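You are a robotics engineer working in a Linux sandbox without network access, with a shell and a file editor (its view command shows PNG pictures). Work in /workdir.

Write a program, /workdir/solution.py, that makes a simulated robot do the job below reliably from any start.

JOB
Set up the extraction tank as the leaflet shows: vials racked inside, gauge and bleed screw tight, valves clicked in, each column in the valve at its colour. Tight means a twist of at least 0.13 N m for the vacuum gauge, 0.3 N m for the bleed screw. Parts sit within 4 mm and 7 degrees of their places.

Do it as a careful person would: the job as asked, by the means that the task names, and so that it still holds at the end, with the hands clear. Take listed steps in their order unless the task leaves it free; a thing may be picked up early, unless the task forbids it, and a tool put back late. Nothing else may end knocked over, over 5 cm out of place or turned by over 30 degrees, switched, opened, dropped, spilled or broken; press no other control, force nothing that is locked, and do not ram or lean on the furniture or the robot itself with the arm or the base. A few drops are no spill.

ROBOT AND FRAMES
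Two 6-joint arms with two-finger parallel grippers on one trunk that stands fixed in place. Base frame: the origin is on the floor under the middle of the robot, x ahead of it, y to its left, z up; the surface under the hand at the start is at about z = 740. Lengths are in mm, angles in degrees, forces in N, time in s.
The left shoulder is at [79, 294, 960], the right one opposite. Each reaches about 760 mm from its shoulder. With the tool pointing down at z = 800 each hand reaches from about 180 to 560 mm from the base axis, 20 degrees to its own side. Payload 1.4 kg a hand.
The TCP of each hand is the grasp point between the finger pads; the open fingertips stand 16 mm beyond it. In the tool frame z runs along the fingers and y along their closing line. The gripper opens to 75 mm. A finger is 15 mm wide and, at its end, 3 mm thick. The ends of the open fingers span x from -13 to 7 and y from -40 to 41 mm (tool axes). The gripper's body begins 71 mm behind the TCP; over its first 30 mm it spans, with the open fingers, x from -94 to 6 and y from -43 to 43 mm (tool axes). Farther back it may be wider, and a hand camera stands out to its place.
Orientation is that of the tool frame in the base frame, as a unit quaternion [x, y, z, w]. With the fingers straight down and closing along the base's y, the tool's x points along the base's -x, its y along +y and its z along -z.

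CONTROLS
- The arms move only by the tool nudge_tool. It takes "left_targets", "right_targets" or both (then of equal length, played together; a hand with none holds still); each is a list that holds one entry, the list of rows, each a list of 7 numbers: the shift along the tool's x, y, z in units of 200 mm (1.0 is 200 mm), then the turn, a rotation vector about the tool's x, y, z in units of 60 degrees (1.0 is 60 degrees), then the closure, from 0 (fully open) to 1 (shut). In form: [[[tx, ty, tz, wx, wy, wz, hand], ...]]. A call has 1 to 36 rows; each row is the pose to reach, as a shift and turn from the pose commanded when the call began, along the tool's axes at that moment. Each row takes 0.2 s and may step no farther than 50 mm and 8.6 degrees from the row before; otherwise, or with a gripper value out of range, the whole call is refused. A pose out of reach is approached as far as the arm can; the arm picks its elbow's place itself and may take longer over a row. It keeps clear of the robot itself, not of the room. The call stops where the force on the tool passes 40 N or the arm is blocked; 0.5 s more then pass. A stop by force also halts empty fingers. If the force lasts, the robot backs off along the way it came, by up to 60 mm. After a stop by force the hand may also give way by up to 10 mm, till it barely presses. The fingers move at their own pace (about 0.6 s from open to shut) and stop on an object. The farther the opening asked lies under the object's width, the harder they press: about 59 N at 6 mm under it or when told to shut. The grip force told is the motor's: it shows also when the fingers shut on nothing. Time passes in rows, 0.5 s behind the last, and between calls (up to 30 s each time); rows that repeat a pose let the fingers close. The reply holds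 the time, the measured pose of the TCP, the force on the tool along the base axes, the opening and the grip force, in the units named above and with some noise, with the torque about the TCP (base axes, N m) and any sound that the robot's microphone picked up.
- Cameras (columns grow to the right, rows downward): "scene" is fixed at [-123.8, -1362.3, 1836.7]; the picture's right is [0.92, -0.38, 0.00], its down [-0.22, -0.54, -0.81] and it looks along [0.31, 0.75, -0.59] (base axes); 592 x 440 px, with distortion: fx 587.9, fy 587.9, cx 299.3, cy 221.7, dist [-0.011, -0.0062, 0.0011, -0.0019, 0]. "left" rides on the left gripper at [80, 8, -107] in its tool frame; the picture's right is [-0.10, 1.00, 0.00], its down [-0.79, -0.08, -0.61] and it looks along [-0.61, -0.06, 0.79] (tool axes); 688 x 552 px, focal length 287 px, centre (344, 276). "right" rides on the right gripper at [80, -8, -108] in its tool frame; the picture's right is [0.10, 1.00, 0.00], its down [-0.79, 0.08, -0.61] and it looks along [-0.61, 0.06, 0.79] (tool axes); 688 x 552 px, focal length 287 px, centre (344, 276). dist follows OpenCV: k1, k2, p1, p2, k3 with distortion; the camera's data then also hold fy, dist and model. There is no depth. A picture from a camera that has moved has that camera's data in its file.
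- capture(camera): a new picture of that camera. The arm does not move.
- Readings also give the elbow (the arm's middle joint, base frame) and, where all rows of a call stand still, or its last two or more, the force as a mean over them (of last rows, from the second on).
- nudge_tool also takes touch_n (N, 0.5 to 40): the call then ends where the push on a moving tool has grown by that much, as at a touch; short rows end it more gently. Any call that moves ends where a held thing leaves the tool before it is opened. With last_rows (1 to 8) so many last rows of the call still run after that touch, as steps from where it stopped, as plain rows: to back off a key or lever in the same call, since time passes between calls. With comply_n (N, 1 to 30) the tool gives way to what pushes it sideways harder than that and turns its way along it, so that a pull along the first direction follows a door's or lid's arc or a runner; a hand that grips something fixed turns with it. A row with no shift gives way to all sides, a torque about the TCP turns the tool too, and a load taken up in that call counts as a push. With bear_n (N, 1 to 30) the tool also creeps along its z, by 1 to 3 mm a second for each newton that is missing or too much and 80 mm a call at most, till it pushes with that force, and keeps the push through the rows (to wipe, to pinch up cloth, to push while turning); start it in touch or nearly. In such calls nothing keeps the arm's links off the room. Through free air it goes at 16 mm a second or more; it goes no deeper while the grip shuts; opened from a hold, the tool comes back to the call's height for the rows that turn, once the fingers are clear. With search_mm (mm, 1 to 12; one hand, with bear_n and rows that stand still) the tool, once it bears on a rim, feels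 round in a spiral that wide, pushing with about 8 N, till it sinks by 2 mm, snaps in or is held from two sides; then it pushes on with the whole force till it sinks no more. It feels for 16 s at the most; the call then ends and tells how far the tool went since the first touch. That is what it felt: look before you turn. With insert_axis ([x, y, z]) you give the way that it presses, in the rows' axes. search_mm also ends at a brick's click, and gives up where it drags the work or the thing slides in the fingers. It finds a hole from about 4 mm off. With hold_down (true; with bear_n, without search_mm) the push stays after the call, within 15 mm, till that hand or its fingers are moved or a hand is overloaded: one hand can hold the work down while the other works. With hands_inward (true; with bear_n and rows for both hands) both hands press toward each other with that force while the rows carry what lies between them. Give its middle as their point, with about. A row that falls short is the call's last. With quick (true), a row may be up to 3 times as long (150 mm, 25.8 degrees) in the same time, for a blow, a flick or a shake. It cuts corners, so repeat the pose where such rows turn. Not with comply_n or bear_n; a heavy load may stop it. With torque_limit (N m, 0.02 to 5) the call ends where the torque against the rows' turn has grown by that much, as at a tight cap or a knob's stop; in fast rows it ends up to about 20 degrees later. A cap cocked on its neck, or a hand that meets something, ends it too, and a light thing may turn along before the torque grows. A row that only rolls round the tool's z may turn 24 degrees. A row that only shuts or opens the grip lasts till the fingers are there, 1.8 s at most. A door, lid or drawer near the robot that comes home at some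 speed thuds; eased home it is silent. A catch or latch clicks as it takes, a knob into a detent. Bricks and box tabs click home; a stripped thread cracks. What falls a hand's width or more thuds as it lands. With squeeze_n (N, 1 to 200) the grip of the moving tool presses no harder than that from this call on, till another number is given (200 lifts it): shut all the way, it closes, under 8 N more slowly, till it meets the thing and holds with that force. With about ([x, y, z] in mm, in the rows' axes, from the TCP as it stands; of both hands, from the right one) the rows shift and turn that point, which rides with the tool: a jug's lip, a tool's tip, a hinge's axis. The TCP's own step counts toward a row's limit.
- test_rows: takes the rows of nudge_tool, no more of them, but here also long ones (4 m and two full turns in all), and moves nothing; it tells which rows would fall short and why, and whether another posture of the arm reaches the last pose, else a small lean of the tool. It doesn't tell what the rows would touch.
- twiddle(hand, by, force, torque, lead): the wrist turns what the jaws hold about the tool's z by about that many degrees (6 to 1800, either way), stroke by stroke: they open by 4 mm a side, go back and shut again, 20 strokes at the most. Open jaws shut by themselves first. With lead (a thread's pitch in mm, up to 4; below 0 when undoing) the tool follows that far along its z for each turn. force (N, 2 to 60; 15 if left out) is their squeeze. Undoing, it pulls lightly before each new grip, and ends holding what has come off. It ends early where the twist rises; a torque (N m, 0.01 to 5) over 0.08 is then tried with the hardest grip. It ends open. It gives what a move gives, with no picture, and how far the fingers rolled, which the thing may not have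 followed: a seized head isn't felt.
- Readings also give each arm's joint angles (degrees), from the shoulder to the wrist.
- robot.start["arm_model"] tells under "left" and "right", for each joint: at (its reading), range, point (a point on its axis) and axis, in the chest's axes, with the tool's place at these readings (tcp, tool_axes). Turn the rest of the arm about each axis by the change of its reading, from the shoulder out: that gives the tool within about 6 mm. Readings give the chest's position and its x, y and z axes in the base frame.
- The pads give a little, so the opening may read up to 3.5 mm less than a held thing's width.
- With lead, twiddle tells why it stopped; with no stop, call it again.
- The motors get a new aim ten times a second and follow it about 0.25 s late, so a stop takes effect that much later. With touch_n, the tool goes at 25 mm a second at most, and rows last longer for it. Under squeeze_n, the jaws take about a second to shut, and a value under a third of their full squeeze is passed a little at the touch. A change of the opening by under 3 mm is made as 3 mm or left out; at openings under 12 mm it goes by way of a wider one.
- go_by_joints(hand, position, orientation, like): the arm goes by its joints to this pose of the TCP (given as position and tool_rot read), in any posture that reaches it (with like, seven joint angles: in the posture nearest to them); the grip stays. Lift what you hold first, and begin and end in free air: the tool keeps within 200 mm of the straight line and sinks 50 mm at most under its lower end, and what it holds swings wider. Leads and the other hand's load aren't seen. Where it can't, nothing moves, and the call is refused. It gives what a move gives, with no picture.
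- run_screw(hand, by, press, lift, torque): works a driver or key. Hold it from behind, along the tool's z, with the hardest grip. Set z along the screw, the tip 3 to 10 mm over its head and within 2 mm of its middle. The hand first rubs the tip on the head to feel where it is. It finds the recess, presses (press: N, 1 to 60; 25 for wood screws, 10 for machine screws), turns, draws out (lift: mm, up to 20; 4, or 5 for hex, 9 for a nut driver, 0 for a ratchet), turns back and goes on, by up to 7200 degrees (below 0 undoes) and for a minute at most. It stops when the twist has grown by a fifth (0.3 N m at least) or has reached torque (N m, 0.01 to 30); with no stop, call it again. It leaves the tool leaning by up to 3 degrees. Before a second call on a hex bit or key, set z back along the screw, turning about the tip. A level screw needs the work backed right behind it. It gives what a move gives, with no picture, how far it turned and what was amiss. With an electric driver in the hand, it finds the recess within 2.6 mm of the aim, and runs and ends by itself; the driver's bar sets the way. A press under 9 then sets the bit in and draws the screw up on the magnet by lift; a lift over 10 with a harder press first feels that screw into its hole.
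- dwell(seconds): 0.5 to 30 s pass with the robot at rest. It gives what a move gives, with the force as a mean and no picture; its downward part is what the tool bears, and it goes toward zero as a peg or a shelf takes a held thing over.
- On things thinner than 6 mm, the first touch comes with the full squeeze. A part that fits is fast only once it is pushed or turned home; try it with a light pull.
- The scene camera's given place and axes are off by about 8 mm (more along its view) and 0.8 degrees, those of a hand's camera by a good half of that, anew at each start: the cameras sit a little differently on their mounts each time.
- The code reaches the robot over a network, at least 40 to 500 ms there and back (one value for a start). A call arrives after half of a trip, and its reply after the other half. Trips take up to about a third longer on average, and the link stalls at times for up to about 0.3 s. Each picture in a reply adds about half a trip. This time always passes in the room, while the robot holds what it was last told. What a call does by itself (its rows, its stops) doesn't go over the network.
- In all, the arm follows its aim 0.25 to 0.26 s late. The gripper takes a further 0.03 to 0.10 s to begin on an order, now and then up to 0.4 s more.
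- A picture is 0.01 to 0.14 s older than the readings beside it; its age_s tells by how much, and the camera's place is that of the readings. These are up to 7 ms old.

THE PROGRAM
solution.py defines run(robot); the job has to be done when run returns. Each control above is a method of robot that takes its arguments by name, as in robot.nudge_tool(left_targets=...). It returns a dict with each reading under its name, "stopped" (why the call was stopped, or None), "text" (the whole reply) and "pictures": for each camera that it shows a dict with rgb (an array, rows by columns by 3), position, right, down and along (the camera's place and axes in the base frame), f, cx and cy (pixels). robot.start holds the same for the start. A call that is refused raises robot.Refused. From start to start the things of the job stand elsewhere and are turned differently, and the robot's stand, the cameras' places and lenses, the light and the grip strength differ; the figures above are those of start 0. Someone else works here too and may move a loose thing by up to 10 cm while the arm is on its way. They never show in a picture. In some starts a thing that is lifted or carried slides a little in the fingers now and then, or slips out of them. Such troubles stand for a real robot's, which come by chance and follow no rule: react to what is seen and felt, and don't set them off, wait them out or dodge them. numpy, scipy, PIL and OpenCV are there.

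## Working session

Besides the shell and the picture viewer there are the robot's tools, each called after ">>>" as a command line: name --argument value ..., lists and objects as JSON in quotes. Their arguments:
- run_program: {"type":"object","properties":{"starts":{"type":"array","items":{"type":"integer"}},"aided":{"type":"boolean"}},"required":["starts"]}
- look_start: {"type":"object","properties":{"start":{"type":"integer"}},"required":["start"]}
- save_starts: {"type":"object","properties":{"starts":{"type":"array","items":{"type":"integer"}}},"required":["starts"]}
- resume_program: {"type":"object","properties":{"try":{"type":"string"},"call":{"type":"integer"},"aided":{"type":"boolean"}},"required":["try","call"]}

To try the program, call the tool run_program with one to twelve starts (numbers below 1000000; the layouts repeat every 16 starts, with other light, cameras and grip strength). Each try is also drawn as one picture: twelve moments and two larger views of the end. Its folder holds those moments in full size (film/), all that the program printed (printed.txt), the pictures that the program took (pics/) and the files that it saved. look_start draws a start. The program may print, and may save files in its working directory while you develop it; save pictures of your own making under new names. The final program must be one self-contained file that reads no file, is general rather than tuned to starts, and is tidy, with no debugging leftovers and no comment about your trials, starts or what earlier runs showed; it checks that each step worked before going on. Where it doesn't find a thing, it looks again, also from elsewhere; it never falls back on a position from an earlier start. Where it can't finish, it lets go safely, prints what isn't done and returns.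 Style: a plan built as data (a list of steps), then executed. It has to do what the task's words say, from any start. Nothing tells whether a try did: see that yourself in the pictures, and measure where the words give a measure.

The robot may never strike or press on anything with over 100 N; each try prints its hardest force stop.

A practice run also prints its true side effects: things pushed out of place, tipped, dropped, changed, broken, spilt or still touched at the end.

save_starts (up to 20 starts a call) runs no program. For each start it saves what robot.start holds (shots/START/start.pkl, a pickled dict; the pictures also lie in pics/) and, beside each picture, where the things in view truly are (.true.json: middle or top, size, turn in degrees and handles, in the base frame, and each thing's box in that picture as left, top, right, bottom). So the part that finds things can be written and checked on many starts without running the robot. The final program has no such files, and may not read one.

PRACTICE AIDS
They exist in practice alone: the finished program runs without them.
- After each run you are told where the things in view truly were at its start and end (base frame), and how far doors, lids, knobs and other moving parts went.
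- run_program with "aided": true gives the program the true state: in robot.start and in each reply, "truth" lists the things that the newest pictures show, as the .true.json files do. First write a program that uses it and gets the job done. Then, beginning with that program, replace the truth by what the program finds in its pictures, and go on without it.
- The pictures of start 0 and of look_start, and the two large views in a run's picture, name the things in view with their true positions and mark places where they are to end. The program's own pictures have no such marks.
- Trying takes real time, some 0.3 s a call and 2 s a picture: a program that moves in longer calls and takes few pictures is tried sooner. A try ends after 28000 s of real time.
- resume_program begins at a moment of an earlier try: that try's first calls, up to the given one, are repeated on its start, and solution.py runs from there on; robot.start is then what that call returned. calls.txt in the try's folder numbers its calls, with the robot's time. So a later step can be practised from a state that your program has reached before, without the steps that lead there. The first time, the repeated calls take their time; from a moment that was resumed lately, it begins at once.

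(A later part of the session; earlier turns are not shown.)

```bash
cd /workdir; sed -n 270,295p src/h_hands.py; cat src/f_eyes.py
```

```text
        for attempt, (ahead, beside) in enumerate(PROBES):
            if attempt in (2, 5) or attempt == 0 and seat.depth < 15 and not thing.big:
                self.eyes.side_look(hand, apply(seat_frame(seat), seat.depth * UP))
            if thing.misses > 1:
                raise Trouble("the %s has shifted in the fingers" % thing.name)
            if gap(hand.pose(), self.aim_at(hand, seat, final, 0))[1] > 15:
                final, opening = self.carry(hand, seat)
            side = hand.pose()[:3, 1] @ seat.host.pose()[:3, :3] * [1, 1, 0]
            probe = (2.5 if thing.big else 1.3) * (ahead * cross(side, UP) + beside * side)
            self.peck(hand, seat._replace(frame=shifted(seat.frame, probe)), final)
            if self.has_entered(hand, seat, snaps, attempt):
                return opening
            if not self.withdraw(hand, seat.host, seat.depth + HOVER - self.height(hand, seat)):
                return opening
            if not self.confirm(hand, seat.host):
                final, opening = self.carry(hand, seat)
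        raise Trouble("the %s doesn't go into the %s" % (thing.name, seat.host.name))

    def transfer(self, hand, thing, grip, seat):
        """Picks a thing up and puts it in a seat; says whether it is there."""
        lift, host = lift_of(thing), thing.parent if thing.goal and thing.parent is thing.goal.host else None
        stance = self.grasp(hand, thing, grip)
        if stance is None:
            return False
        thing.sunk_to = 0.0
        if self.withdraw(hand, host, lift + 8):

# ---------------------------------------------------------------- looking

PARTS = {"lid": 1, "rack": 1, "tank": 1, "strip": 2, "tray": 1, "vial": 5, "gauge": 1, "screw": 1, "valve": 5,
         **dict.fromkeys(COLOURS, 1)}
SIGHT = np.array([-0.34, 0.0, 0.94])              # a line of sight that passes under the fingers, in the tool frame

EVERYWHERE = [[-np.inf] * 2, [np.inf] * 2]
SWINGS = [0, -8, 8, -16, 16, -24, 24]             # degrees by which a long thing may have swung between the pads

# Looks for the left hand, mirrored for the right: where to (the later ones from the lid), yaw, pitch and height of the hand.
FIRST_LOOKS = [((450, 50), -22, 8, 230), ((350, 60), -55, 0, 230), ((520, 40), -20, 25, 230), ((430, -60), -45, 10, 230),
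               ((430, 200), 0, 10, 230)]
ROUND_LOOKS = [((-60, 265), 0, 10, 165), ((105, 255), -15, 20, 160), ((20, 160), -60, 20, 165), ((-60, 290), 35, 15, 170),
               ((20, 70), -5, 30, 180)]
EXTRA_LOOKS = [((150, 170), -10, 30, 160), ((-150, 170), -70, 5, 160), ((0, 230), -100, 10, 160), ((60, 340), 20, 25, 180),
               ((-110, 330), 70, 10, 170), ((-130, 0), -30, 5, 160), ((130, 0), -35, 35, 170)]


class Eyes:
    """Takes pictures and keeps the belief in step with them."""

    def __init__(self, body, belief, arms):
        self.body, self.belief, self.arms = body, belief, arms
        self.parts = {kind: [belief.add(kind) for _ in range(count)] for kind, count in PARTS.items()}
        self.random = np.random.default_rng(0)

    def snap(self, hand):
        picture = self.body.robot.capture(camera=hand.name)["pictures"][hand.name]
        return View(self.belief, hand, picture, self.body.readings())

    def vantage(self, hand, target, yaw, pitch, height):
        """A posture from which a point is well in view: the asked one, or else one in easier reach or one farther off."""
        R = tool((0, 0, 0), yaw, pitch)[:3, :3]
        place, sight = target - R @ hand.camera.local[:3, 3], R @ SIGHT
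        place += sight * (BENCH + height - place[2]) / sight[2]
        easy = hand.chain.points[0] + 300 * unit((target - hand.chain.points[0]) * [1, 1, 0])
        easy = np.array([max(easy[0], 300), easy[1], 950])
        room = Room(self.belief, hand)
        for spot in (*np.linspace(place, easy, 25), *np.linspace(place, place - 150 * sight, 11)[1:]):
            q = hand.solve(frame(spot, R))
            if q is not None and hand.leeway(q) > 3 and room.passage(q, FULL_OPENING) > 15:
                return q
        return None

    def views_of(self, hand, looks, origin=(0, 0, 0)):
        """Pictures from a list of looks that is given for the left hand."""
        for (x, y), yaw, pitch, height in looks:
            self.arms.park(self.belief.other(hand))
            target = np.array([origin[0] + x, origin[1] + hand.side * y, max(origin[2], BENCH + 10)])
            q = self.vantage(hand, target, hand.side * yaw, pitch, height)
            if q is not None:
                self.arms.travel(hand, q, None if hand.held else FULL_OPENING)
                yield self.snap(hand)

    def absorb(self, view, doubt=None, moving=True):
        """Fits all known things that a picture shows; gives the share of each one's edges that is there."""
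        belief, camera, shares = self.belief, view.hand.camera, {}
        belief.advance(view.readings)
        for thing in sorted(belief.known(), key=lambda thing: -thing.shape.radius):
            if norm(thing.middle() - camera.pose()[:3, 3]) > (600 if thing.big else 420):
                continue
            wide = belief.doubt(thing, camera) + spread(1.5, 0.4 if thing.big else 2) if doubt is None else doubt
            fit = Fit(view, thing, thing.pose(), wide, belief.scene(thing))
            if thing is view.hand.held and (fit.support < 0.75 or belief.surprise(fit) > 20):
                fit = self.fit_slid(view, fit)
            if fit.amount > (25 if thing.big else 8):
                behind_glass = thing.root().kind == "tank" and thing.kind in ("rack", "vial")
                shares[thing] = fit.support + 0.15 * behind_glass
                if fit.support > 0.55:
                    jolted = belief.surprise(fit) > 30
                    if moving and thing.parent is None:
                        belief.loosen(thing, resting_doubt(thing, 2 if jolted else 0.1, 0.3), thing.middle())
                    elif moving and jolted and fit.support > 0.65:
                        belief.loosen(thing, seated_doubt(thing, 1.5), thing.middle())
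                    if belief.surprise(fit) < 40:
                        belief.update(fit)
        return shares

    def fit_slid(self, view, fit):
        """Tries whether a held thing has slid or swung in the fingers; gives the fit to go by."""
        belief, thing, cov = self.belief, fit.thing, self.belief.cov.copy()
        pads, closing = view.hand.pose()[:3, 3], view.hand.pose()[:3, 1]
        surprising = fit.support > 0.72 and belief.surprise(fit) > 20
        belief.loosen(thing, spread([5, 1, 5], [4, 4, 2]) if thing.big else grip_doubt(5, 12), pads)
        doubt = fit.doubt + belief.doubt(thing, view.hand.camera)
        swings = SWINGS if thing.big else [0] if fit.support > 0.6 else 2 * np.array(SWINGS[:5])
        swung = [twisted(thing.pose(), np.r_[0, 0, 0, np.radians(angle) * closing], pads) for angle in swings]
        slid = max((Fit(view, thing, T, doubt, belief.scene(thing)) for T in swung), key=lambda fit: fit.support)
        # A slide along the line of sight hardly shows, so it takes more proof.
        unseen = abs(slid.moved[:3] @ unit(thing.middle() - fit.eye[:3, 3])) * (not thing.big)
        if surprising or slid.support > max(0.7 - 0.1 * thing.big, fit.support + 0.1 + 0.015 * unseen):
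            belief.loosen(thing, grip_doubt(0, 12 * thing.big), pads)
            return max(fit, slid, key=lambda fit: fit.support)
        belief.cov = cov
        return fit

    def check_ends(self, view, thing):
        """From afar a valve, a column or the screw looks much the same end for end; tries which way round it is."""
        belief, (_, margin, least), flip = self.belief, ENDS[thing.kind], end_for_end(thing.kind)
        doubt = belief.doubt(thing, view.hand.camera) + spread(1.5, 3)
        same, flipped = (Fit(view, thing, thing.pose() @ T, doubt, belief.scene(thing)) for T in (np.eye(4), flip))
        surplus = flipped.support - same.support - margin
        if surplus > 0 and flipped.support > 0.72 - 0.4 * surplus and min(same.amount, flipped.amount) > least:
            thing.local = thing.local @ flip
            belief.reset(thing, 0.0)
            belief.loosen(thing, spread(1.5, 3), thing.middle())

    def slide_of(self, views, thing, mover, axis, slides):
        """How far some pictures show a thing to have slid with a mover; it is tried at several slides along an axis."""
        belief, start, along, rated = self.belief, mover.local, np.r_[axis, 0, 0, 0], [(0.45, 0.0)]
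        scatter = spread(1.5, 0.4 + 2 * axis[2]) + 5.5 ** 2 * np.outer(along, along)
        for slide in slides:
            mover.local, fits = shifted(start, slide * axis), []
            for view in views:
                belief.advance(view.readings)
                fits.append(Fit(view, thing, thing.pose(), belief.doubt(thing, view.hand.camera) + scatter, belief.scene(thing)))
            amounts, supports, moves = np.array([(fit.amount, fit.support, fit.moved @ along) for fit in fits]).T
            if amounts.sum() > (25 if thing.big else 12) and supports.any():
                rated.append((np.average(supports, weights=amounts) - 0.07 * (slide != 0),
                              slide + np.average(moves, weights=amounts * supports)))
        mover.local = start
        return max(rated)[1]

    def has_come_along(self, hand, host):
        """Whether a host has been drawn up by the thing that was to be lifted out of it."""
        return self.slide_of([self.snap(hand)], host, host, UP, range(0, 60, 12)) > 6

    def slide(self, views, thing):
        """A long thing pushed along its length looks much the same, and so does a vial at any height in its hole.

        Gives what has moved in such a way and by how much, or None."""
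        if thing.big:
            axis = unit(thing.pose()[:3, 0] * [1, 1, 0])
            slide = self.slide_of(views, thing, thing.root(), axis, SLOTS)
            return (thing.root(), slide * axis) if abs(slide) > 8 else None
        if thing.kind == "vial" and thing.parent is not None:
            bottom = 5 - thing.local[2, 3]
            slide = max(bottom, self.slide_of(views, thing, thing, UP, [mm for mm in range(-36, 48, 12) if mm > bottom - 8]))
            return (thing, slide * UP) if abs(slide) > (5 if len(views) > 1 else 11) else None
        return None

    def look(self, hand, wanted=None):
        if hand.held:
            self.belief.loosen(hand.held, grip_doubt(0.6, 1.2), hand.pose()[:3, 3])
        view = self.snap(hand)
        if wanted is not None and self.slide([view], wanted):
            return {wanted: 0.0}
        for thing in self.belief.known():
            loose = thing.parent is None and is_reversible(thing.kind, thing.pose()) if thing.kind in COLOURS else not thing.fast
            if thing.kind in ENDS and loose and norm(thing.middle() - view.eye()[:3, 3]) < 230:
                self.check_ends(view, thing)
        shares = self.absorb(view)
        for thing, share in shares.items():
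            thing.misses = thing.misses + 1 if share < (0.55 if isinstance(thing.parent, Hand) else 0.3) else 0
        return shares

    def side_look(self, hand, place):
        """Has the other hand look from the side at what a hand holds over a place."""
        belief, seer, foot = self.belief, self.belief.other(hand), hand.held.pose()[:3, 3]
        points, own = np.array([place + 2 * UP, foot + 3 * UP, hand.held.middle()]), unit(foot - hand.camera.pose()[:3, 3])
        scene, options = belief.scene(hand.held), []
        for yaw, pitch in product(range(-110, 31, 20), (20, 42)):
            q = self.vantage(seer, foot, seer.side * yaw, pitch, foot[2] - BENCH + 125 - pitch)
            if q is not None:
                eye = seer.forward(q)[0] @ seer.camera.local
                rays, way = unit(points - eye[:3, 3]), norm(foot - eye[:3, 3])
                hidden = cast(scene + [(seer.shape, seer.forward(q)[0])], eye[:3, 3], rays)[0] < way - 25
                if not hidden[1] and (rays @ eye[:3, 2] > 0.8).all():
                    options.append((norm(cross(own, rays[1])) * norm(rays[1, :2]) / way / (1 + hidden.sum()), q))
        if options:
            self.arms.travel(seer, max(options, key=lambda option: option[0])[1], FULL_OPENING)
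            belief.loosen(hand.held, grip_doubt(0.8, 1.5), hand.pose()[:3, 3])
            self.look(seer)
            self.arms.park(seer)

    def nearest_hand(self, place):
        """The hand on the side of a place, unless that one is holding something."""
        hand = self.belief.hands["left" if place[1] > 0 else "right"]
        return self.belief.other(hand) if hand.held else hand

    def circle(self, hand, thing, place=None):
        """Pictures of a thing, or of a place on it, from the three sides with the nearest and most open view."""
        place, options, views = thing.middle() if place is None else place, [], []
        self.arms.park(self.belief.other(hand))
        points, scene = apply(thing.pose(), thing.shape.extremes), [] if thing.big else self.belief.scene(thing, hand)
        points = (points + thing.middle()) / 2
        for yaw in (0, -55, 55, -100, 100, -145, 145):
            q = self.vantage(hand, place, heading(place - hand.chain.points[0]) + yaw, 15 if yaw else 10, place[2] - BENCH + 140)
            if q is not None:
                eye = hand.forward(q)[0] @ hand.camera.local
                way, askance = norm(place - eye[:3, 3]), np.degrees(np.arccos(unit(place - eye[:3, 3]) @ eye[:3, 2]))
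                hidden = np.mean(cast(scene, eye[:3, 3], unit(points - eye[:3, 3]))[0] < np.linalg.norm(points - eye[:3, 3], axis=1) - 3)
                options.append((way / 100 + 2 * hidden + max(0, askance - 25) / 8 + abs(yaw) / 200, yaw, q))
        for _, _, q in sorted(sorted(options, key=lambda option: option[0])[:3], key=lambda option: option[1]):
            self.arms.travel(hand, q, None if hand.held else FULL_OPENING)
            views.append(self.snap(hand))
        return views

    def sights(self, views, **options):
        """Takes in some pictures; gives for each the shares of the things that it shows."""
        sights = [self.absorb(view, **options) for view in views]
        self.arms.sync()
        return sights

    def review(self, wanted):
        """Looks for any loose thing that the last pictures have failed to show, and for a wanted one if it is lost."""
        for thing in self.belief.known():
            if thing.misses > 1 and thing.parent is None and thing is not wanted:
                self.relocate(thing, far=False)
        if wanted.local is None:
            self.comb(wanted, self.belief.hands["right"])
        elif wanted.root().lost:
            self.relocate(wanted.root())

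    def relocate(self, thing, hand=None, far=True):
        """Looks for a thing that may not be where it is believed to be: first close by, then all over the bench."""
        belief, last = self.belief, thing.middle()
        hand, thing.misses = hand or self.nearest_hand(last), 0
        views, doubted = self.circle(hand, thing), not thing.lost
        if doubted and (slide := self.slide(views, thing)):
            mover, shift = slide
            belief.put(mover, shifted(mover.pose(), shift), resting_doubt(mover, 4) if mover.big else seated_doubt(mover, 2), mover.parent)
        sights = self.sights(views)
        if doubted and not is_shown(thing, sights) and thing.parent is not None:
            if is_shown(thing.root(), sights) or is_shown(thing.parent, sights):
                belief.loosen(thing, seated_doubt(thing, 4), last)
            else:
                self.relocate(thing.root(), hand)
                views = self.circle(hand, thing)
            sights = self.sights(views)
        if thing.lost or not is_shown(thing, sights):
            belief.lose(thing)
            before = thing.local
            found = self.seek(thing, views, within(last[:2] + [[-130], [130]])) and self.bears_out(thing, views)
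            if far and not found:
                self.comb(thing, hand)
            elif not found:
                thing.local = before
                thing.lost = not (thing.big and doubted)
        self.arms.sync()

    def comb(self, thing, hand):
        """Looks for a lost thing all over the job's part of the bench."""
        belief, views, phantoms = self.belief, [], []
        origin = np.r_[self.random.uniform(-40, 40, 2) + [belief.area[:, 0].mean(), self.parts["lid"][0].middle()[1]], 0]
        for (looks, farther), seer in product(((ROUND_LOOKS, 0), (EXTRA_LOOKS, 50)), (hand, belief.other(hand))):
            for view in self.views_of(seer, looks, origin):
                self.absorb(view)
                views = views[-9:] + [view]
            box = belief.area + [[0, -130 - farther], [60 + farther, 130 + farther]]
            box[0, 0] = belief.edge + 8 - 2 * farther
            for _ in range(2):
                if not self.seek(thing, views, within(box, phantoms)):
                    break
                phantoms.append(thing.middle()[:2])
                if self.bears_out(thing, views):
                    return
        self.arms.sync()
        raise Trouble("the %s is nowhere to be seen" % thing.name)

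    def bears_out(self, thing, views):
        """Whether close pictures, which are added to some others, show a thing that was found in those; if not, it is lost again."""
        belief = self.belief
        self.sights(views, moving=False)
        hand, close, sights = self.nearest_hand(thing.middle()), [], []
        for seer in (hand, belief.other(hand)):
            if seer is hand or not seer.held and is_shown(thing, sights, 0.38) and not is_shown(thing, sights):
                close += self.circle(seer, thing)
                sights += self.sights(close[len(sights):])
        views += close
        if not is_shown(thing, sights):
            belief.lose(thing)
            self.seek(thing, close, within(thing.middle()[:2] + [[-30], [30]]))
            if not is_shown(thing, self.sights(close, moving=False), 0.68):
                belief.lose(thing)
                return False
        if belief.area is not None:
            belief.area = np.sort(np.vstack([belief.area, thing.middle()[:2]]), 0)[[0, -1]]
        return True

    def seek(self, thing, views, zone):
        """Looks in some pictures for a lost thing: by what it carries, in its seat, on the bench and on top of other things."""
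        belief, seat = self.belief, thing.goal
        load = [other for other in belief.things if other.big and other.parent is thing]
        if load:
            top = max(load, key=lambda other: other.local[2, 3])
            for seen in Search(belief, views, Relief([], top.pose()[2, 3] - BENCH)).find({top.kind: 1}, zone, True):
                T = min((seen.local @ frame(R=spin(angle)) for angle in (0, 180)), key=lambda T: gap(T, top.pose())[1])
                T = T @ inverse(top.local)
                belief.put(thing, frame([*T[:2, 3], BENCH], spin(heading(T[:3, 0]))), spread([4, 4, 0.3], [0.15, 0.15, 1.5]))
            return not thing.lost
        if seat and seat.host and not seat.host.root().lost:
            search, mouth = Search(belief, views), seat_frame(seat)[2, 3] + seat.depth
            seen, support = max((search.verify(thing.kind, shifted(seat_frame(seat), height * UP), mouth - BENCH)
                                 for height in (0, seat.slack - 2)), key=lambda pair: pair[1])
            if support > 0.55 - 0.12 * thing.big and is_in(seen, seat._replace(slack=seat.slack + 5)):
                belief.put(thing, seen.local, seated_doubt(thing, 2), seat.host)
                thing.sunk_to = mouth
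                return True
        thing.fast = False
        return not self.find([thing], views, zone, (None, Relief(belief.known())))

    def find(self, things, views, zone, reliefs=(None,)):
        """Looks in some pictures for things that are lost; gives those that stay so."""
        for thorough, relief in product((False, True), reliefs):
            kinds = [thing.kind for thing in things]
            wanted = {kind: kinds.count(kind) for kind in kinds}
            for seen in Search(self.belief, views, relief).find(wanted, zone, thorough) if kinds else ():
                thing = min((thing for thing in things if thing.kind == seen.kind),
                            key=lambda thing: 0 if thing.local is None else norm(thing.middle() - seen.middle()))
                self.belief.put(thing, seen.local, resting_doubt(seen, 4))
                thing.sunk_to = seen.sunk_to
                things = [thing for thing in things if thing.lost]
        return things

    def register(self, hand):
        """Finds the lid with one hand's camera, and from it the gross errors of that arm."""
        belief, lid = self.belief, self.parts["lid"][0]
        for view in self.views_of(hand, FIRST_LOOKS):
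            self.fit_fingers(view)
            known, lid.lost = not lid.lost, True
            found = Search(belief, [view]).candidates("lid", 2, within_reach)
            lid.lost = not known
            belief.advance(view.readings)
            for score, T, _ in found[:1]:
                along = np.r_[unit(T[:3, 3] - view.eye()[:3, 3]), 0, 0, 0]
                fit = Fit(view, lid, T, spread(3, 3.5) + 15 ** 2 * np.outer(along, along), belief.scene(lid))
                if fit.support > (0.55 if score > 0.26 else 0.78) and fit.amount > 60:
                    if not known:
                        belief.put(lid, T, spread([30, 30, 0.3], [0.15, 0.15, 10]))
                    belief.update(fit)
                    return view
        raise Trouble("the lid is nowhere to be seen")

    def fit_fingers(self, view):
        hand = view.hand
        self.belief.advance(view.readings)
        fit = FingerFit(view, hand, hand.pose(), self.belief.doubt(hand, hand.camera), [])
        if fit.support > 0.7:
            self.belief.update(fit)

    def replay(self, views):
        """Estimates everything anew from the same pictures, now that more is known to be in them."""
        belief = self.belief
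        belief.forget_arms()
        for thing in belief.known():
            belief.put(thing, thing.local, resting_doubt(thing, 8))
        for hand in belief.hands.values():
            for view in [view for view in views if view.hand is hand][:2]:
                self.fit_fingers(view)
        return self.sights(views, doubt=spread(2.5, 1), moving=False)

    def survey(self):
        """Finds all parts, and the errors of the arms."""
        belief, lid, views, phantoms = self.belief, self.parts["lid"][0], [], []
        hands = sorted(belief.hands.values(), key=lambda hand: hand.side)
        for looks in (ROUND_LOOKS, EXTRA_LOOKS, []):
            for hand in hands:
                if looks is ROUND_LOOKS:
                    views.append(self.register(hand))
                for view in self.views_of(hand, looks, lid.middle()):
                    views.append(view)
                    self.absorb(view, moving=False)
            for big in (True, True, False):
                if wanted := [thing for thing in belief.things if thing.lost and thing.big == big]:
                    box = extent(thing for thing in belief.known() if thing.big) + [[-150, -200], [40, 200]]
                    self.find(wanted, views, within(EVERYWHERE if big else box, phantoms))
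                    sights = self.replay(views)
                    doubtful = [thing for thing in wanted if not thing.lost and not is_shown(thing, sights, 0.7)]
                    if not big:
                        belief.area = area_of([thing for thing in belief.known() if thing not in doubtful])
                    for thing in doubtful:
                        if not self.bears_out(thing, views):
                            phantoms.append(thing.middle()[:2])
                            belief.forget(thing)
            if not any(thing.lost for thing in belief.things):
                break
        belief.edge = self.front_edge(views)
        belief.area[0, 0] = max(belief.area[0, 0], belief.edge)

    def front_edge(self, views):
        """The x of the bench's edge, a line before the parts that all pictures show at the same place; else that of the parts."""
        (front, right), (_, left) = self.belief.area
        x, y = np.meshgrid(np.arange(front - 110, front + 25), np.arange(right, left, 3), indexing="ij")
        hits = seen = 0
        for view in views:
            pixels, local = view.project(view.eye(), np.dstack([x, y, 0 * x + BENCH]))
            covered = cv2.dilate(np.isfinite(self.belief.rendering(view)[0]).astype(np.float32), np.ones((3, 3)))
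            bare = view.inside(pixels) & (local[..., 2] > 30) & (sample(covered, (pixels + 0.5) / COARSE - 0.5) < 0.5)
            bare = cv2.erode(bare.astype(np.float32), np.ones((9, 9)))
            tones = cv2.GaussianBlur(np.log(sample(view.image, pixels) + 0.05), (0, 0), 3, sigmaY=1.5)
            steps = np.linalg.norm(np.gradient(tones, axis=0), axis=2)
            peaks = steps >= np.maximum(cv2.dilate(steps, np.ones((15, 1))), 0.008)
            hits, seen = hits + bare * cv2.dilate(peaks.astype(np.float32), np.ones((5, 1))), seen + bare
        lines = [(0.5, front)]
        for slope in np.linspace(-0.04, 0.04, 17):
            rows = np.clip(np.round(x - x[0] + slope * (y - y.mean())).astype(int), 0, len(x) - 1)
            shares = np.take_along_axis(hits, rows, 0).sum(1) / (np.take_along_axis(seen, rows, 0).sum(1) + 60)
            lines.append((shares.max(), x[shares.argmax(), 0] + 200 * abs(slope)))
        return max(lines)[1]


def is_shown(thing, sights, least=0.55):
    """Whether the best two of some pictures bear out where a thing is believed to be."""
    shares = sorted(shares[thing] for shares in sights if thing in shares)
    return bool(shares) and np.mean(shares[-2:]) > least


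def extent(things):
    corners = np.vstack([apply(thing.pose(), thing.shape.extremes)[:, :2] for thing in things])
    return np.array([corners.min(0), corners.max(0)])


def area_of(things):
    """The part of the bench that some things take up; a holder's end, which is easily mistaken, doesn't count toward its front."""
    area = extent(things)
    area[0, 0] = extent(thing for thing in things if thing.kind not in HOLDERS)[0, 0]
    return area


def grip_doubt(mm, degrees):
    """A held thing slides between the pads and turns about their closing line."""
    return spread([mm, 0.05 * mm, mm], [0.12 * degrees, degrees, 0.12 * degrees])


def seated_doubt(thing, mm):
    return spread(mm, 70 * mm / (thing.shape.radius + 15))


def within(box, but=()):
    """A zone to search in: a box, less the surroundings of some places."""
    return lambda places: (within_reach(places) & ((places > box[0]) & (places < box[1])).all(1)
                           & (np.linalg.norm(places[:, None] - [(0, 0), *but], axis=2).min(1) > 20))
```

```bash
cd /workdir; cat src/g_grips.py
```

```text
# ---------------------------------------------------------------- choosing grips

Grip = namedtuple("Grip", "frame width cost")     # the tool's frame within the thing's
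Stance = namedtuple("Stance", "cost frame opening")

HOVER = 14.0                                      # how far over its seat's mouth a thing is held for a last look
TIPS, PADS = (1, 0, 11.5), (-1, 0, 7)             # points between the fingers that a thing's axis may pass through
BULGES = [(-90, 0, -71), (80, 0, -107)]           # the back of the gripper, and the camera
ROUND_GRIPS = {"vial": [59, 45], "valve": [25.5], "gauge": [25], "screw": [20.5], **dict.fromkeys(COLOURS, [60, 45, 32])}
PITCHES = [-135, -120, -105, -90, -75, -60, -45, -38, -30, -15, 0, 15, 30, 45, 55, 65, 75, 82, 90, 105, 120, 135, 142]
LONG_GRIPS = {"rack": (48, 28.0, PADS), "lid": (20.5, 30.2, TIPS)}
TABS = [(-96, 0, 61), (96, 0, 61)]                # the rack's handles, for where no finger fits beside it


@lru_cache(maxsize=None)
def grips(kind):
    """The ways to hold a kind of thing."""
    shape, found = SHAPES[kind], []
    if kind in LONG_GRIPS:
        height, width, pinch = LONG_GRIPS[kind]
        for yaw, pitch in product((0, 180), (-15, 0, 12, 24)):
            found += [Grip(tool([x, 0, height], yaw, pitch) @ frame(np.negative(pinch)), width, abs(x) / 12 + abs(pitch) / 25)
                      for x in (-34, -17, 0, 17, 34)]
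            found += [Grip(tool(tab, yaw + 90, pitch) @ frame(np.negative(TIPS)), 7.4, 18 + abs(pitch) / 25)
                      for tab in TABS if kind == "rack"]
        return found
    for rank, height in enumerate(ROUND_GRIPS[kind]):
        width = 2 * max(radius for _, _, radius, low, high in shape.rods if low <= height <= high)
        for pitch in PITCHES + [-165, -150, 150, 165, 180] * (kind in THREADS):
            for pinch in (PADS, TIPS):
                T = tool([0, 0, height], 0, pitch) @ frame(np.negative(pinch))
                snag = -gripper(round(width), 1).distance(apply(inverse(T), shape.cloud)).min()
                end_on = kind == "valve" and -60 < pitch < -20           # the camera would look down its axis
                if snag < 2.6:
                    found.append(Grip(T, width, abs(pitch - 15) / 70 + (pinch is TIPS) + 0.3 * rank + 2.5 * (snag > 1) + 3 * end_on))
    if kind == "valve":                           # end to end, for one that lies where no finger fits beside it
        lying = frame(shape.centre, turn([0, -np.pi / 2, 0]))
        found += [Grip(lying @ tool([0, 0, 0], yaw, pitch) @ frame(np.negative(TIPS)), 2 * shape.half[2], 3 + abs(pitch) / 40)
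                  for yaw in (-90, 90) for pitch in (-30, -15, 0, 15, 30, 45)]
    return found


def tilt_of(T):
    """By how many degrees a tool frame is off pointing straight down."""
    return np.degrees(np.arccos(np.clip(-T[2, 2], -1, 1)))


def lift_of(thing):
    return max(0.0, thing.sunk_to - thing.pose()[2, 3]) + 28


def alike(thing, T):
    """Frames in which a thing would look the same as in a given one."""
    if thing.big:
        return [T]
    axis, height = T[:3, 2], ROUND_GRIPS[thing.kind][0]
    if abs(axis[2]) > 0.985:
        R = np.diag([1.0, np.sign(axis[2]), np.sign(axis[2])])
        return [frame(T[:3, 3] + height * (axis - R[:, 2]), spin(angle) @ R) for angle in range(0, 360, 15)]
    level = unit(cross(UP, axis))
    R = np.c_[cross(level, axis), level, axis]
    return [frame(T[:3, 3], R @ spin(angle)) for angle in (0, 180, 13, -13, 167, 193, 25, -25, 155, 205)]


# Ways to straddle a thing: cost, room at each finger, a shift across and along it, a turn and a lean.
STRADDLES = [(0, 7, 0, 0, 0, 0), (1.2, 4.5, 0, 0, 0, 0), (2.2, 2.5, 0, 0, 0, 0)]
SKEW_STRADDLES = sorted(STRADDLES + [(2.4 + 0.5 * abs(across) + 0.2 * abs(along) + 0.05 * abs(degrees), 4, across, along, degrees, 0)
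                                     for across in (0, -2, 2, -4.5, 4.5, -7, 7) for along in (0, -4, 4) for degrees in (0, -20, 20)])
WIDE_STRADDLES = [(0, 11, 0, 0, 0, 0), (0.8, 7, 0, 0, 0, 0), (2.2, 4.5, 0, 0, 0, 0), (3.6, 2.5, 0, 0, 0, 0)]
LEANING_STRADDLES = STRADDLES + [(2.4 + 0.3 * abs(lean), 6, 0, 0, 0, lean) for lean in (-7, 7, -12, 12, -17, 17)]


class Stances:
    """Rates how a hand can come straight down to take up, or to put down, a thing that has a frame."""

    def __init__(self, room, thing, T, rise, taking, tight=0.0):
        self.room, self.hand, self.frames, self.rise = room, room.hand, alike(thing, T), rise
        self.tight = tight                        # the least clearance that will do
        self.care = 1 if taking else 2
        self.widest = 0 if thing.big else 2 * thing.shape.rods[:, 2].max()
        self.straddles, self.skews = WIDE_STRADDLES if taking and thing.is_tippy() else STRADDLES, [0]
        if taking and (thing.big or abs(T[2, 2]) < 0.3):
            self.straddles = LEANING_STRADDLES if thing.big else SKEW_STRADDLES
            self.skews += [-28, 28] * (thing.kind == "valve")            # for more reach; the pads turn it square
        self.watched = not (taking or thing.big) and rise < 30 and T[2, 2] > 0.9
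        self.reached, self.rated = {}, {}

    def awkwardness(self, T, q, leeway):
        tilt, bend, elbow = tilt_of(T), abs(np.degrees(q[4]) - 90), np.degrees(q[2] - self.hand.chain.low[2])
        snagging = sum(np.exp(-(((T - S) / [1.2, 1.2, 1.2, 40]) ** 2).sum()) for S in self.room.snags)
        return (self.care * (max(0, tilt - 30) / 25 + max(0, tilt - 56) / 6 + max(0, 30 - elbow) / 7)
                + 6 * abs(T[2, 1]) + 20 * max(0, abs(T[2, 1]) - 0.27) + 4 * (self.care - 1) * max(0, T[2, 0] - 0.35)
                + max(0, 14 - leeway) / 5 + bend / 100 + max(0, bend - 38) ** 2 / 200 + 0.25 * abs(q[5]) + 4 * snagging)

    def is_blind(self, T):
        """Whether something hides a shallow seat from the camera of a hand that hovers over a frame."""
        eye, mouth = apply(T, self.hand.camera.local[:3, 3]) + self.rise * UP, self.frames[0][:3, 3] + (self.rise - HOVER + 4) * UP
        return self.watched and self.room.distance(np.linspace(eye, mouth, 24)[:-2]) < 2

    def reachable(self, grip, near=None):
        """The tool frames in reach for a grip, each with what its posture costs."""
        if id(grip) not in self.reached:
            options = []
            for T, skew in product((T @ grip.frame for T in self.frames), self.skews):
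                T = turned(T, apply(T, TIPS), skew) if skew else T
                in_the_open = T[2, 2] < 0.1 and apply(T, BULGES)[:, 2].min() > BENCH
                low = self.hand.solve(T, False) if in_the_open else None
                high = None if low is None else self.hand.solve(shifted(T, self.rise * UP), False)
                leeway = 0 if high is None else min(self.hand.leeway(low), self.hand.leeway(high))
                if leeway > 1:
                    way = 0 if near is None else np.abs(high - near).max()
                    options.append((self.awkwardness(T, low, leeway) + 2 * way + abs(skew) / 4 + 2.5 * self.is_blind(T), T, skew))
            self.reached[id(grip)] = sorted(options, key=lambda option: option[0])
        return self.reached[id(grip)]

    def bound(self, grip):
        """What a grip costs here at least."""
        if id(grip) in self.rated:
            return self.rated[id(grip)].cost
        return self.reachable(grip)[0][0] if self.reachable(grip) else np.inf

    def best(self, grip, near=None):
        if id(grip) not in self.rated:
            best = Stance(np.inf, None, None)
            for (cost, T, skew), (extra, slack, across, along, degrees, lean) in product(self.reachable(grip, near), self.straddles):
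                if cost + extra < best.cost and not (skew and extra):
                    opening, least = max(grip.width, self.widest - 1) + 2 * slack + abs(skew) / 7, 5.0
                    ahead = cross(UP, T[:3, 1])
                    S = twisted(T, np.r_[across * T[:3, 1] + along * ahead, np.radians(degrees * UP + lean * ahead)], apply(T, TIPS))
                    for z in (0, 10, 22, 36, self.rise):
                        if least > self.tight and z <= self.rise and cost + extra + 0.6 * (5 - least) < best.cost:
                            least = min(least, self.room.clearance(shifted(S, z * UP), opening))
                    total = cost + extra + 0.6 * (5 - least)
                    if least > self.tight and total < best.cost:
                        total += self.room.hazard(S, opening)
                    q = self.hand.solve(S) if least > self.tight and total < best.cost else None
                    if q is not None and self.room.arm_room(q, opening) > 2 * self.tight:
                        trunk = self.hand.trunk_room(q, opening)
                        if trunk > 14 + 0.5 * self.tight:
                            best = min(best, Stance(total + max(0, 30 - trunk) / 7, S, opening), key=lambda stance: stance.cost)
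            self.rated[id(grip)] = best
        return self.rated[id(grip)]


def nowhere(places):
    return np.zeros(len(places), bool)


class Planner:
    """Chooses the hand and the grip for a transfer, and a stop on the way where one grip won't do."""

    def __init__(self, belief, thing, tight=0.0):
        self.belief, self.thing, self.tight = belief, thing, tight
        self.rooms = [Room(belief, hand, [thing], alone=True) for hand in belief.hands.values()]
        self.others = [other for other in belief.known() if other is not thing and other.root() not in belief.hands.values()]
        self.source = [Stances(room, thing, thing.pose(), lift_of(thing), True, tight) for room in self.rooms]

    def at(self, seat):
        return [Stances(room, self.thing, seat_frame(seat), seat.depth + HOVER, False, self.tight) for room in self.rooms]

    def options(self, ends):
        """Each grip of each hand with its own cost, and what it costs at least at one end of a transfer; the cheapest first."""
        options = [(grip.cost + 3 * self.thing.failed.count((end.hand.name, id(grip))), end.bound(grip), side, grip)
                   for side, end in enumerate(ends) for grip in grips(self.thing.kind)]
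        return sorted(options, key=lambda option: option[0] + option[1])

    def transfer(self, ends, others, limit=np.inf):
        """The least cost under a limit of a transfer between two places, and its hand and grip."""
        choice = None
        for own, bound, side, grip in self.options(ends):
            if own + bound >= limit:
                break
            here, there = ends[side], others[side]
            if own + bound + there.bound(grip) < limit and own + here.best(grip).cost + there.bound(grip) < limit:
                cost = own + here.best(grip).cost + there.best(grip).cost
                if cost < limit:
                    limit, choice = cost, (here.hand, grip)
        return limit, choice

    def sidelined(self, y):
        """By how much a place is too near to the sides of the job's area, where other people's things may stand."""
        right, left = self.belief.area[:, 1]
        return np.maximum(0, 85 - np.minimum(y - right, left - y))

    def open_spots(self, keep_off):
        """Handy places on the bench with room around them."""
        (front, right), (back, left) = self.belief.area
        spots = np.array([[x, y, BENCH + 7] for x in np.arange(front + 22, back - 20, 12) for y in np.arange(right + 15, left - 10, 12)])
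        free = np.min([other.shape.distance(apply(inverse(other.pose()), spots)) for other in self.others], 0)
        reach = np.min([np.linalg.norm(spots[:, :2] - room.hand.chain.points[0, :2], axis=1) for room in self.rooms], 0)
        merit = (np.minimum(free, 70) + 0.4 * np.minimum(spots[:, 0] - front, 60) - 0.15 * np.abs(reach - 330)
                 - 0.05 * np.linalg.norm(spots - self.thing.middle(), axis=1) - 0.6 * self.sidelined(spots[:, 1]))
        merit[(free < 26) | keep_off(spots[:, :2])] = -np.inf
        for _ in range(8):
            if np.isfinite(merit.max()):
                spot = spots[merit.argmax()]
                merit[np.linalg.norm(spots - spot, axis=1) < 110] = -np.inf
                yield spot

    def stops(self, keep_off, tilts):
        """Places to put the thing down, each with a surcharge: on the bench, and in empty holes."""
        thing, seats = self.thing, []
        stands = int(thing.kind in THREADS and thing.pose()[2, 2] > -0.7)
        poses = [(0, 0)] * stands + list(product(range(0, 360, 45), tilts[stands:]))
        for spot, (yaw, tilt) in product(self.open_spots(keep_off), poses):
            R = Rotation.from_euler("ZY", (yaw, tilt), degrees=True).as_matrix()
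            place = np.r_[(spot - R @ thing.shape.centre)[:2], BENCH - (thing.shape.extremes @ R[2]).min()]
            rolls_off = (1 + 2 * (thing.kind == "vial")) * abs(R[1, 2]) * max(0, 1.5 - (spot[0] - self.belief.area[0, 0]) / 80)
            extra = 2 * (thing.kind == "vial") + rolls_off + abs(wrap(tilt, 90)) / 4 + 6 * stands * (tilt > 0)
            extra += self.sidelined(spot[1]) ** 2 / 400
            seats.append((extra + norm(place - thing.middle()) / 150, Seat(None, frame(place, R), 10)))
        for holder in (other for other in self.others if other.kind == HOLDER_OF.get(thing.kind)):
            floor, mouth = HOLDERS[holder.kind]
            for x in STORES:
                top = apply(holder.pose(), [[x, 0, mouth + 10]])
                if all(other.shape.distance(apply(inverse(other.pose()), top))[0] > 12
                       for other in self.others + [thing] if other is not holder):
                    seats.append((2.0, Seat(holder, frame([x, 0, floor]), mouth - floor, 5)))
        return sorted(seats, key=lambda pair: pair[0])

    def plan(self, seat, keep_off=nowhere, aside=False):
        """The cost, the hand, the grip and the seat of the next transfer, if there is one; with aside, of one to a stop."""
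        goal = seat and self.at(seat)
        best, choice = (np.inf, None) if aside else self.transfer(self.source, goal)
        first = seat
        if best > 11 and not self.thing.big:
            best -= 4
            for extra, stop in self.stops(keep_off, (90, 105, 120) if self.thing.pose()[2, 2] < -0.7 else (90,)):
                between = self.at(stop)
                least = min(sum(self.options(goal)[0][:2]), 40) if goal else 0
                cost, leg = self.transfer(self.source, between, best - extra - least)
                if leg:
                    onward, second = self.transfer(goal, between, best - extra - cost) if goal else (0, True)
                    onward = onward if second else 40
                    if extra + cost + onward < best - 0.3:
                        best, choice, first = extra + cost + onward, leg, stop
        return choice and (best, *choice, first)
```

```bash
cd /workdir; cat dev/head.py | head -220; ls runs | tail -30
```

```text
# ======== development only
import pickle, time, sys, traceback, re
np.set_printoptions(precision=1,suppress=True,linewidth=190)
LOG=open('log.txt','w'); REC=[None]; LOOKS=[]; TRUTH=[]; STATES=[]
def say(*a): print('%4d %5.0f'%(len(REC[0].calls),REC[0].clock) if REC[0] else '',*a,file=LOG,flush=True)
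class Recorder:
    """keeps every call and reply, so that a run can be replayed offline"""
    def __init__(s,robot): s.r=robot; s.start=robot.start; s.Refused=robot.Refused; s.calls=[]; s.npic=0; s.clock=0; REC[0]=s
    def __getattr__(s,name):
        def call(**k):
            if s.clock>min(LIMIT,T0[0]+STEP_LIMIT): raise Overtime()
            try: r=getattr(s.r,name)(**k)
            except s.r.Refused as e: s.calls.append((name,k,str(e))); say('REFUSED',name,e); raise
            small=r
            if r.get('pictures'): small={**r,'pictures':{n:{**p,'rgb':s.npic} for n,p in r['pictures'].items()}}
            s.calls.append((name,k,small)); s.npic+=name=='capture'; s.clock=r.get('clock',s.clock)
            if r.get('truth'): TRUTH[:]=r['truth']
            if name not in('capture','test_rows'):
                t=' | '.join(l for l in r['text'].split('\n') if l.strip() and not l.startswith(('stops so','hardest')) and ('reach' in l or not re.match(r'(clock|left|right|chest)[ _:]',l)))
                if t or r['stopped']: say('     <%s>'%name,r['stopped'] or '',t[:400])
            return r
        return call
    def save(s):
        pickle.dump((dict(s.start),s.calls),open('calls.pkl','wb')); pickle.dump(LOOKS,open('looks.pkl','wb')); pickle.dump(STATES,open('states.pkl','wb'))
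def dump(belief):
    return dict(things=[(t.kind,None if t.local is None else t.pose(),t.sunk_to,t.lost) for t in belief.things if t.shape],area=belief.area,
                hands={n:(h.errors,h.camera.local) for n,h in belief.hands.items()})
def state(job):
    B=job.belief; idx=lambda t:None if t is None else t.name if isinstance(t,Hand) else B.things.index(t)
    return dict(call=len(REC[0].calls),things=[(t.kind,t.local,idx(t.parent),t.lost,t.sunk_to,t.fast,t.goal and tuple(t.goal._replace(host=idx(t.goal.host)))) for t in B.things],area=B.area,edge=B.edge,cov=B.cov.astype(np.float32),
                hands={n:dict(errors=h.errors,grey=h.grey,held=idx(h.held),gripped=h.gripped,drive={k:np.copy(v) for k,v in vars(h.drive).items() if k not in('chain','name')}) for n,h in B.hands.items()})
def restore(job,S):
    B=job.belief; get=lambda i:None if i is None else B.hands[i] if isinstance(i,str) else B.things[i]
    for t,(k,local,parent,lost,sunk,fast,goal) in zip(B.things,S['things']): t.local,t.parent,t.lost,t.sunk_to,t.fast,t.goal=local,get(parent),lost,sunk,fast,goal and Seat(get(goal[0]),*goal[1:])
    B.area,B.cov=S['area'],S['cov'].astype(float); B.edge=S.get('edge',B.area[0,0])
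    for n,h in B.hands.items():
        d=S['hands'][n]; h.errors,h.grey,h.held,h.gripped=d['errors'],d['grey'],get(d['held']),d['gripped']
        for k,v in d['drive'].items(): setattr(h.drive,k,v if v.ndim else v.item())
        h.q,h.opening=h.drive.q,h.drive.opening
def true(name):
    return [(t['centre'],t['yaw'],t['tilt']) for t in TRUTH if name in t['name']]
def which(robot):
    S={0:-123.8,1:343.5,2:180.3,3:-171.7,4:141.2,5:171.1,6:-85.6,7:166.2,8:221.7,9:230.7,10:51.,11:19.2,12:-40.2,13:57.6,14:71.9,15:260.1}
    return min(S,key=lambda k:abs(S[k]-robot.start['pictures']['scene']['position'][0]))
def trace(cls,name,after=None,before=None):
    if not hasattr(cls,name): return
    f=getattr(cls,name)
    def g(self,*a,**k):
        b=before(self,*a,**k) if before else None
        r=f(self,*a,**k)
        if after:
            t=after(self,r,b,*a,**k)
            if t: say(*t)
        return r
    setattr(cls,name,g)
def rel(t,seat):
    return t.pose()[:3,3]-seat_frame(seat)[:3,3], 'lean %.1f'%offset_from(t,seat)[2]
def posed(T): return '(%d %d %d y%.0f p%.0f)'%(*T[:3,3],heading(T[:3,1])-90,np.degrees(np.arctan2(T[:3,2]@cross(T[:3,1],UP),-T[2,2])))
def alpha(g): return np.degrees(np.arctan2(g.frame[0,2],-g.frame[2,2]))
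def _look(s,r,b,hand,*a,**k):
    LOOKS.append(dict(call=len(REC[0].calls),eye=hand.camera.pose(),things=[(t.kind,t.pose(),r.get(t)) for t in s.belief.known()]))
    held=[h.held for h in s.belief.hands.values() if h.held]
    o=['  look',hand.name[0],' '.join('%s%.2f'%(t.kind[:3],v) for t,v in r.items() if v<.6 or t in held)]
    if held and b is not None: o+=['shift',held[0].local[:3,3]-b[:3,3],'%.1fdeg'%gap(held[0].local,b)[1]]
    return o
trace(Eyes,'look',_look,lambda s,hand,*a,**k:next((h.held.local for h in s.belief.hands.values() if h.held),None))
trace(Eyes,'side_look',lambda s,r,b,h,p:['  side look',b,'->',off(h),'lean %.1f'%offset_from(h.held,SEAT[0])[2]],lambda s,h,p:off(h))
trace(Eyes,'relocate',lambda s,r,b,t,*a,**k:['  RELOCATED' if t.lost or b is None or norm(b-t.middle())>4 else '  stays',t.kind,b,'->',t.middle(),'axis',t.pose()[:3,2],'LOST'*bool(t.lost),t.parent and t.parent.kind],lambda s,t,*a,**k:(say('  relocate',t.kind),None if t.local is None else t.middle())[1])
trace(Eyes,'slide',lambda s,r,b,v,t:r and ['  SLID',t.kind,len(v),r[1]])
trace(Eyes,'bears_out',lambda s,r,b,t,v:['  found' if r else '  PHANTOM',t.kind,t.middle()])
trace(Eyes,'comb',None,lambda s,t,*a:say('  COMB',t.kind))
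_shown=is_shown
def is_shown(t,sights,*a):
    r=_shown(t,sights,*a)
    if not r: say('  not shown',t.kind,t.middle(),[round(sh[t],2) for sh in sights if t in sh])
    return r
trace(Planner,'plan',lambda s,r,b,seat,*a,**k:[' plan',s.thing.kind,s.thing.middle(),'axis',s.thing.pose()[:3,2]]+([r[1].name,'a%.0f w%.0f'%(alpha(r[2]),r[2].width),apply(r[2].frame,PADS),'cost %.1f'%r[0],'' if r[3] is seat else 'STOP %s %s'%(seat_frame(r[3])[:3,3],r[3].host and r[3].host.kind)] if r else ['NO PLAN'])+['TIGHT'*(s.tight<0),'%.1fs'%(time.process_time()-b)],lambda *a,**k:time.process_time())
trace(Hands,'upright_grip',lambda s,r,b,t,*a:[' upright',t.kind,r[0].name,'a%.0f'%alpha(r[1]),apply(r[1].frame,PADS)])
trace(Hands,'straddle',lambda s,r,b,h,t,g,*a,**k:['  straddle',posed(r.frame),'err',(h.pose()-r.frame)[:3,3],'open %.0f'%r.opening] if r else ['  MOVED',t.kind])
trace(Hands,'grasp',lambda s,r,b,h,t,g,*a,**k:r and ['  grasp %.1f/%.1f'%(h.opening,g.width)])
trace(Hands,'carry',lambda s,r,b,h,seat,*a,**k:['  carry',posed(h.pose()),'open %.1f'%h.opening,*rel(h.held,seat)])
SEAT=[None]
trace(Hands,'carry',None,lambda s,h,seat:SEAT.__setitem__(0,seat))
trace(Hands,'grasp',lambda s,r,b,h,t,g:r and t.kind=='valve' and t.goal and abs(h.source.frame[2,2])>.9 and ['  axis before',h.source.frame[:3,2]*57])
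trace(Hands,'click',None,lambda s,h,t,g,seat:SEAT.__setitem__(0,seat))
def off(h):
    T=seat_frame(SEAT[0]); return h.held.pose()[:3,3]-T[:3,3]
trace(Hands,'lower',lambda s,r,b,h,g,*a,**k:['   lower',b,'->',off(h),'F',h.drive.force],lambda s,h,g,*a,**k:off(h))
trace(Hands,'bear',lambda s,r,b,h,f0,f1:f1 and h.held and ['    push %.0f'%f1,off(h),'F',h.drive.force,'lean %.1f'%offset_from(h.held,SEAT[0])[2]])
trace(Hands,'swing',lambda s,r,b,h,T,c,a0,a1,n=0,*a,**k:n and ['   swing %.0f..%.0f'%(a0,a1),r,'at %.0f'%np.degrees(angle_about(UP,T[:3,1],h.pose()[:3,1])),'ft %.2f'%h.drive.torque[2],'err',(h.pose()-turned(T,c,a1))[:3,3],'o %.1f'%h.opening])
trace(Eyes,'front_edge',lambda s,r,b,v:['  bench at %.0f, parts from %.0f'%(r,s.belief.area[0,0])])
trace(Hands,'has_entered',lambda s,r,b,h,seat,*a,**k:['  entered' if r else '  NOT ENTERED',*rel(h.held,seat),'fast'*bool(h.held.fast)])
trace(Hands,'transfer',lambda s,r,b,h,t,g,seat:[' put' if r else ' NOT PUT',t.kind,*rel(t,seat)])
trace(Hands,'tighten',lambda s,r,b,t,seat:[' tightened',t.kind,*rel(t,seat)])
trace(Hands,'abandon',None,lambda s,h:say('  ABANDON',h.held.kind))
trace(Hands,'draw',lambda s,r,b,t,g,*a,**k:[' drawn',b,'->',t.pose()[:3,3],'goal',g[:3,3],'yaw %.1f'%heading(t.pose()[:3,0])],lambda s,t,*a,**k:t.pose()[:3,3])
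trace(Eyes,'check_ends',lambda s,r,b,v,t:b@t.pose()[:3,2]<0 and ['  FLIPPED',t.kind,t.middle()],lambda s,v,t:t.pose()[:3,2])
trace(Eyes,'has_come_along',lambda s,r,b,*a:r and ['  CAME ALONG'])
trace(Hands,'sink',lambda s,r,b,h,*a:['   sink',b,'->',off(h),'F',h.drive.force],lambda s,h,*a:off(h))
LIMIT=3400; STEP_LIMIT=750; T0=[0]
class Overtime(BaseException): pass
def execute(robot,plan,S=None):
    robot=Recorder(robot); job=Job(robot); failed=0
    if S: restore(job,S)
    try:
        for step in plan:
            say('STEP',step[0]); T0[0]=max(T0[0],robot.clock); STATES.append((step[0],state(job)))
            if not perform(job,*step):
                STATES.append(('failed',state(job))); print('FAILED',step[0]); failed+=1
                break
            if step[1] is Job.survey: pickle.dump(dump(job.belief),open('survey.pkl','wb')); say('lost',[t.kind for t in job.belief.things if t.lost])
            robot.save()
        perform(job,'clear',Job.stand_clear)
        for t in job.belief.known():
            if t.parent is not None: say('final',t.kind,t.local[:3,3],t.local[:3,2]*57)
    except (Exception,Overtime): say(traceback.format_exc()); print(traceback.format_exc()[-300:])
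    finally: robot.save(); _print('clock %.0f pics %d cpu %.0f'%(robot.clock,robot.npic,time.process_time()))
def run(robot): execute(robot,PLAN)
_print=print
def print(*a,**k):
    if 'file' not in k: say('PRINT',*a)
    if 'file' not in k and sys.exc_info()[0] not in(None,Trouble,Overtime): say('BUG',traceback.format_exc())
    _print(*a,**k)
021_start86
021_start98
022_start102
022_start143
022_start72
022_start78
022_start80
022_start81
022_start84
022_start89
022_start91
022_start92
022_start93
022_start99
023_start143
023_start80
023_start89
023_start92
024_start144
024_start145
024_start146
024_start147
024_start149
024_start150
024_start151
024_start153
024_start154
024_start155
024_start158
024_start159
```

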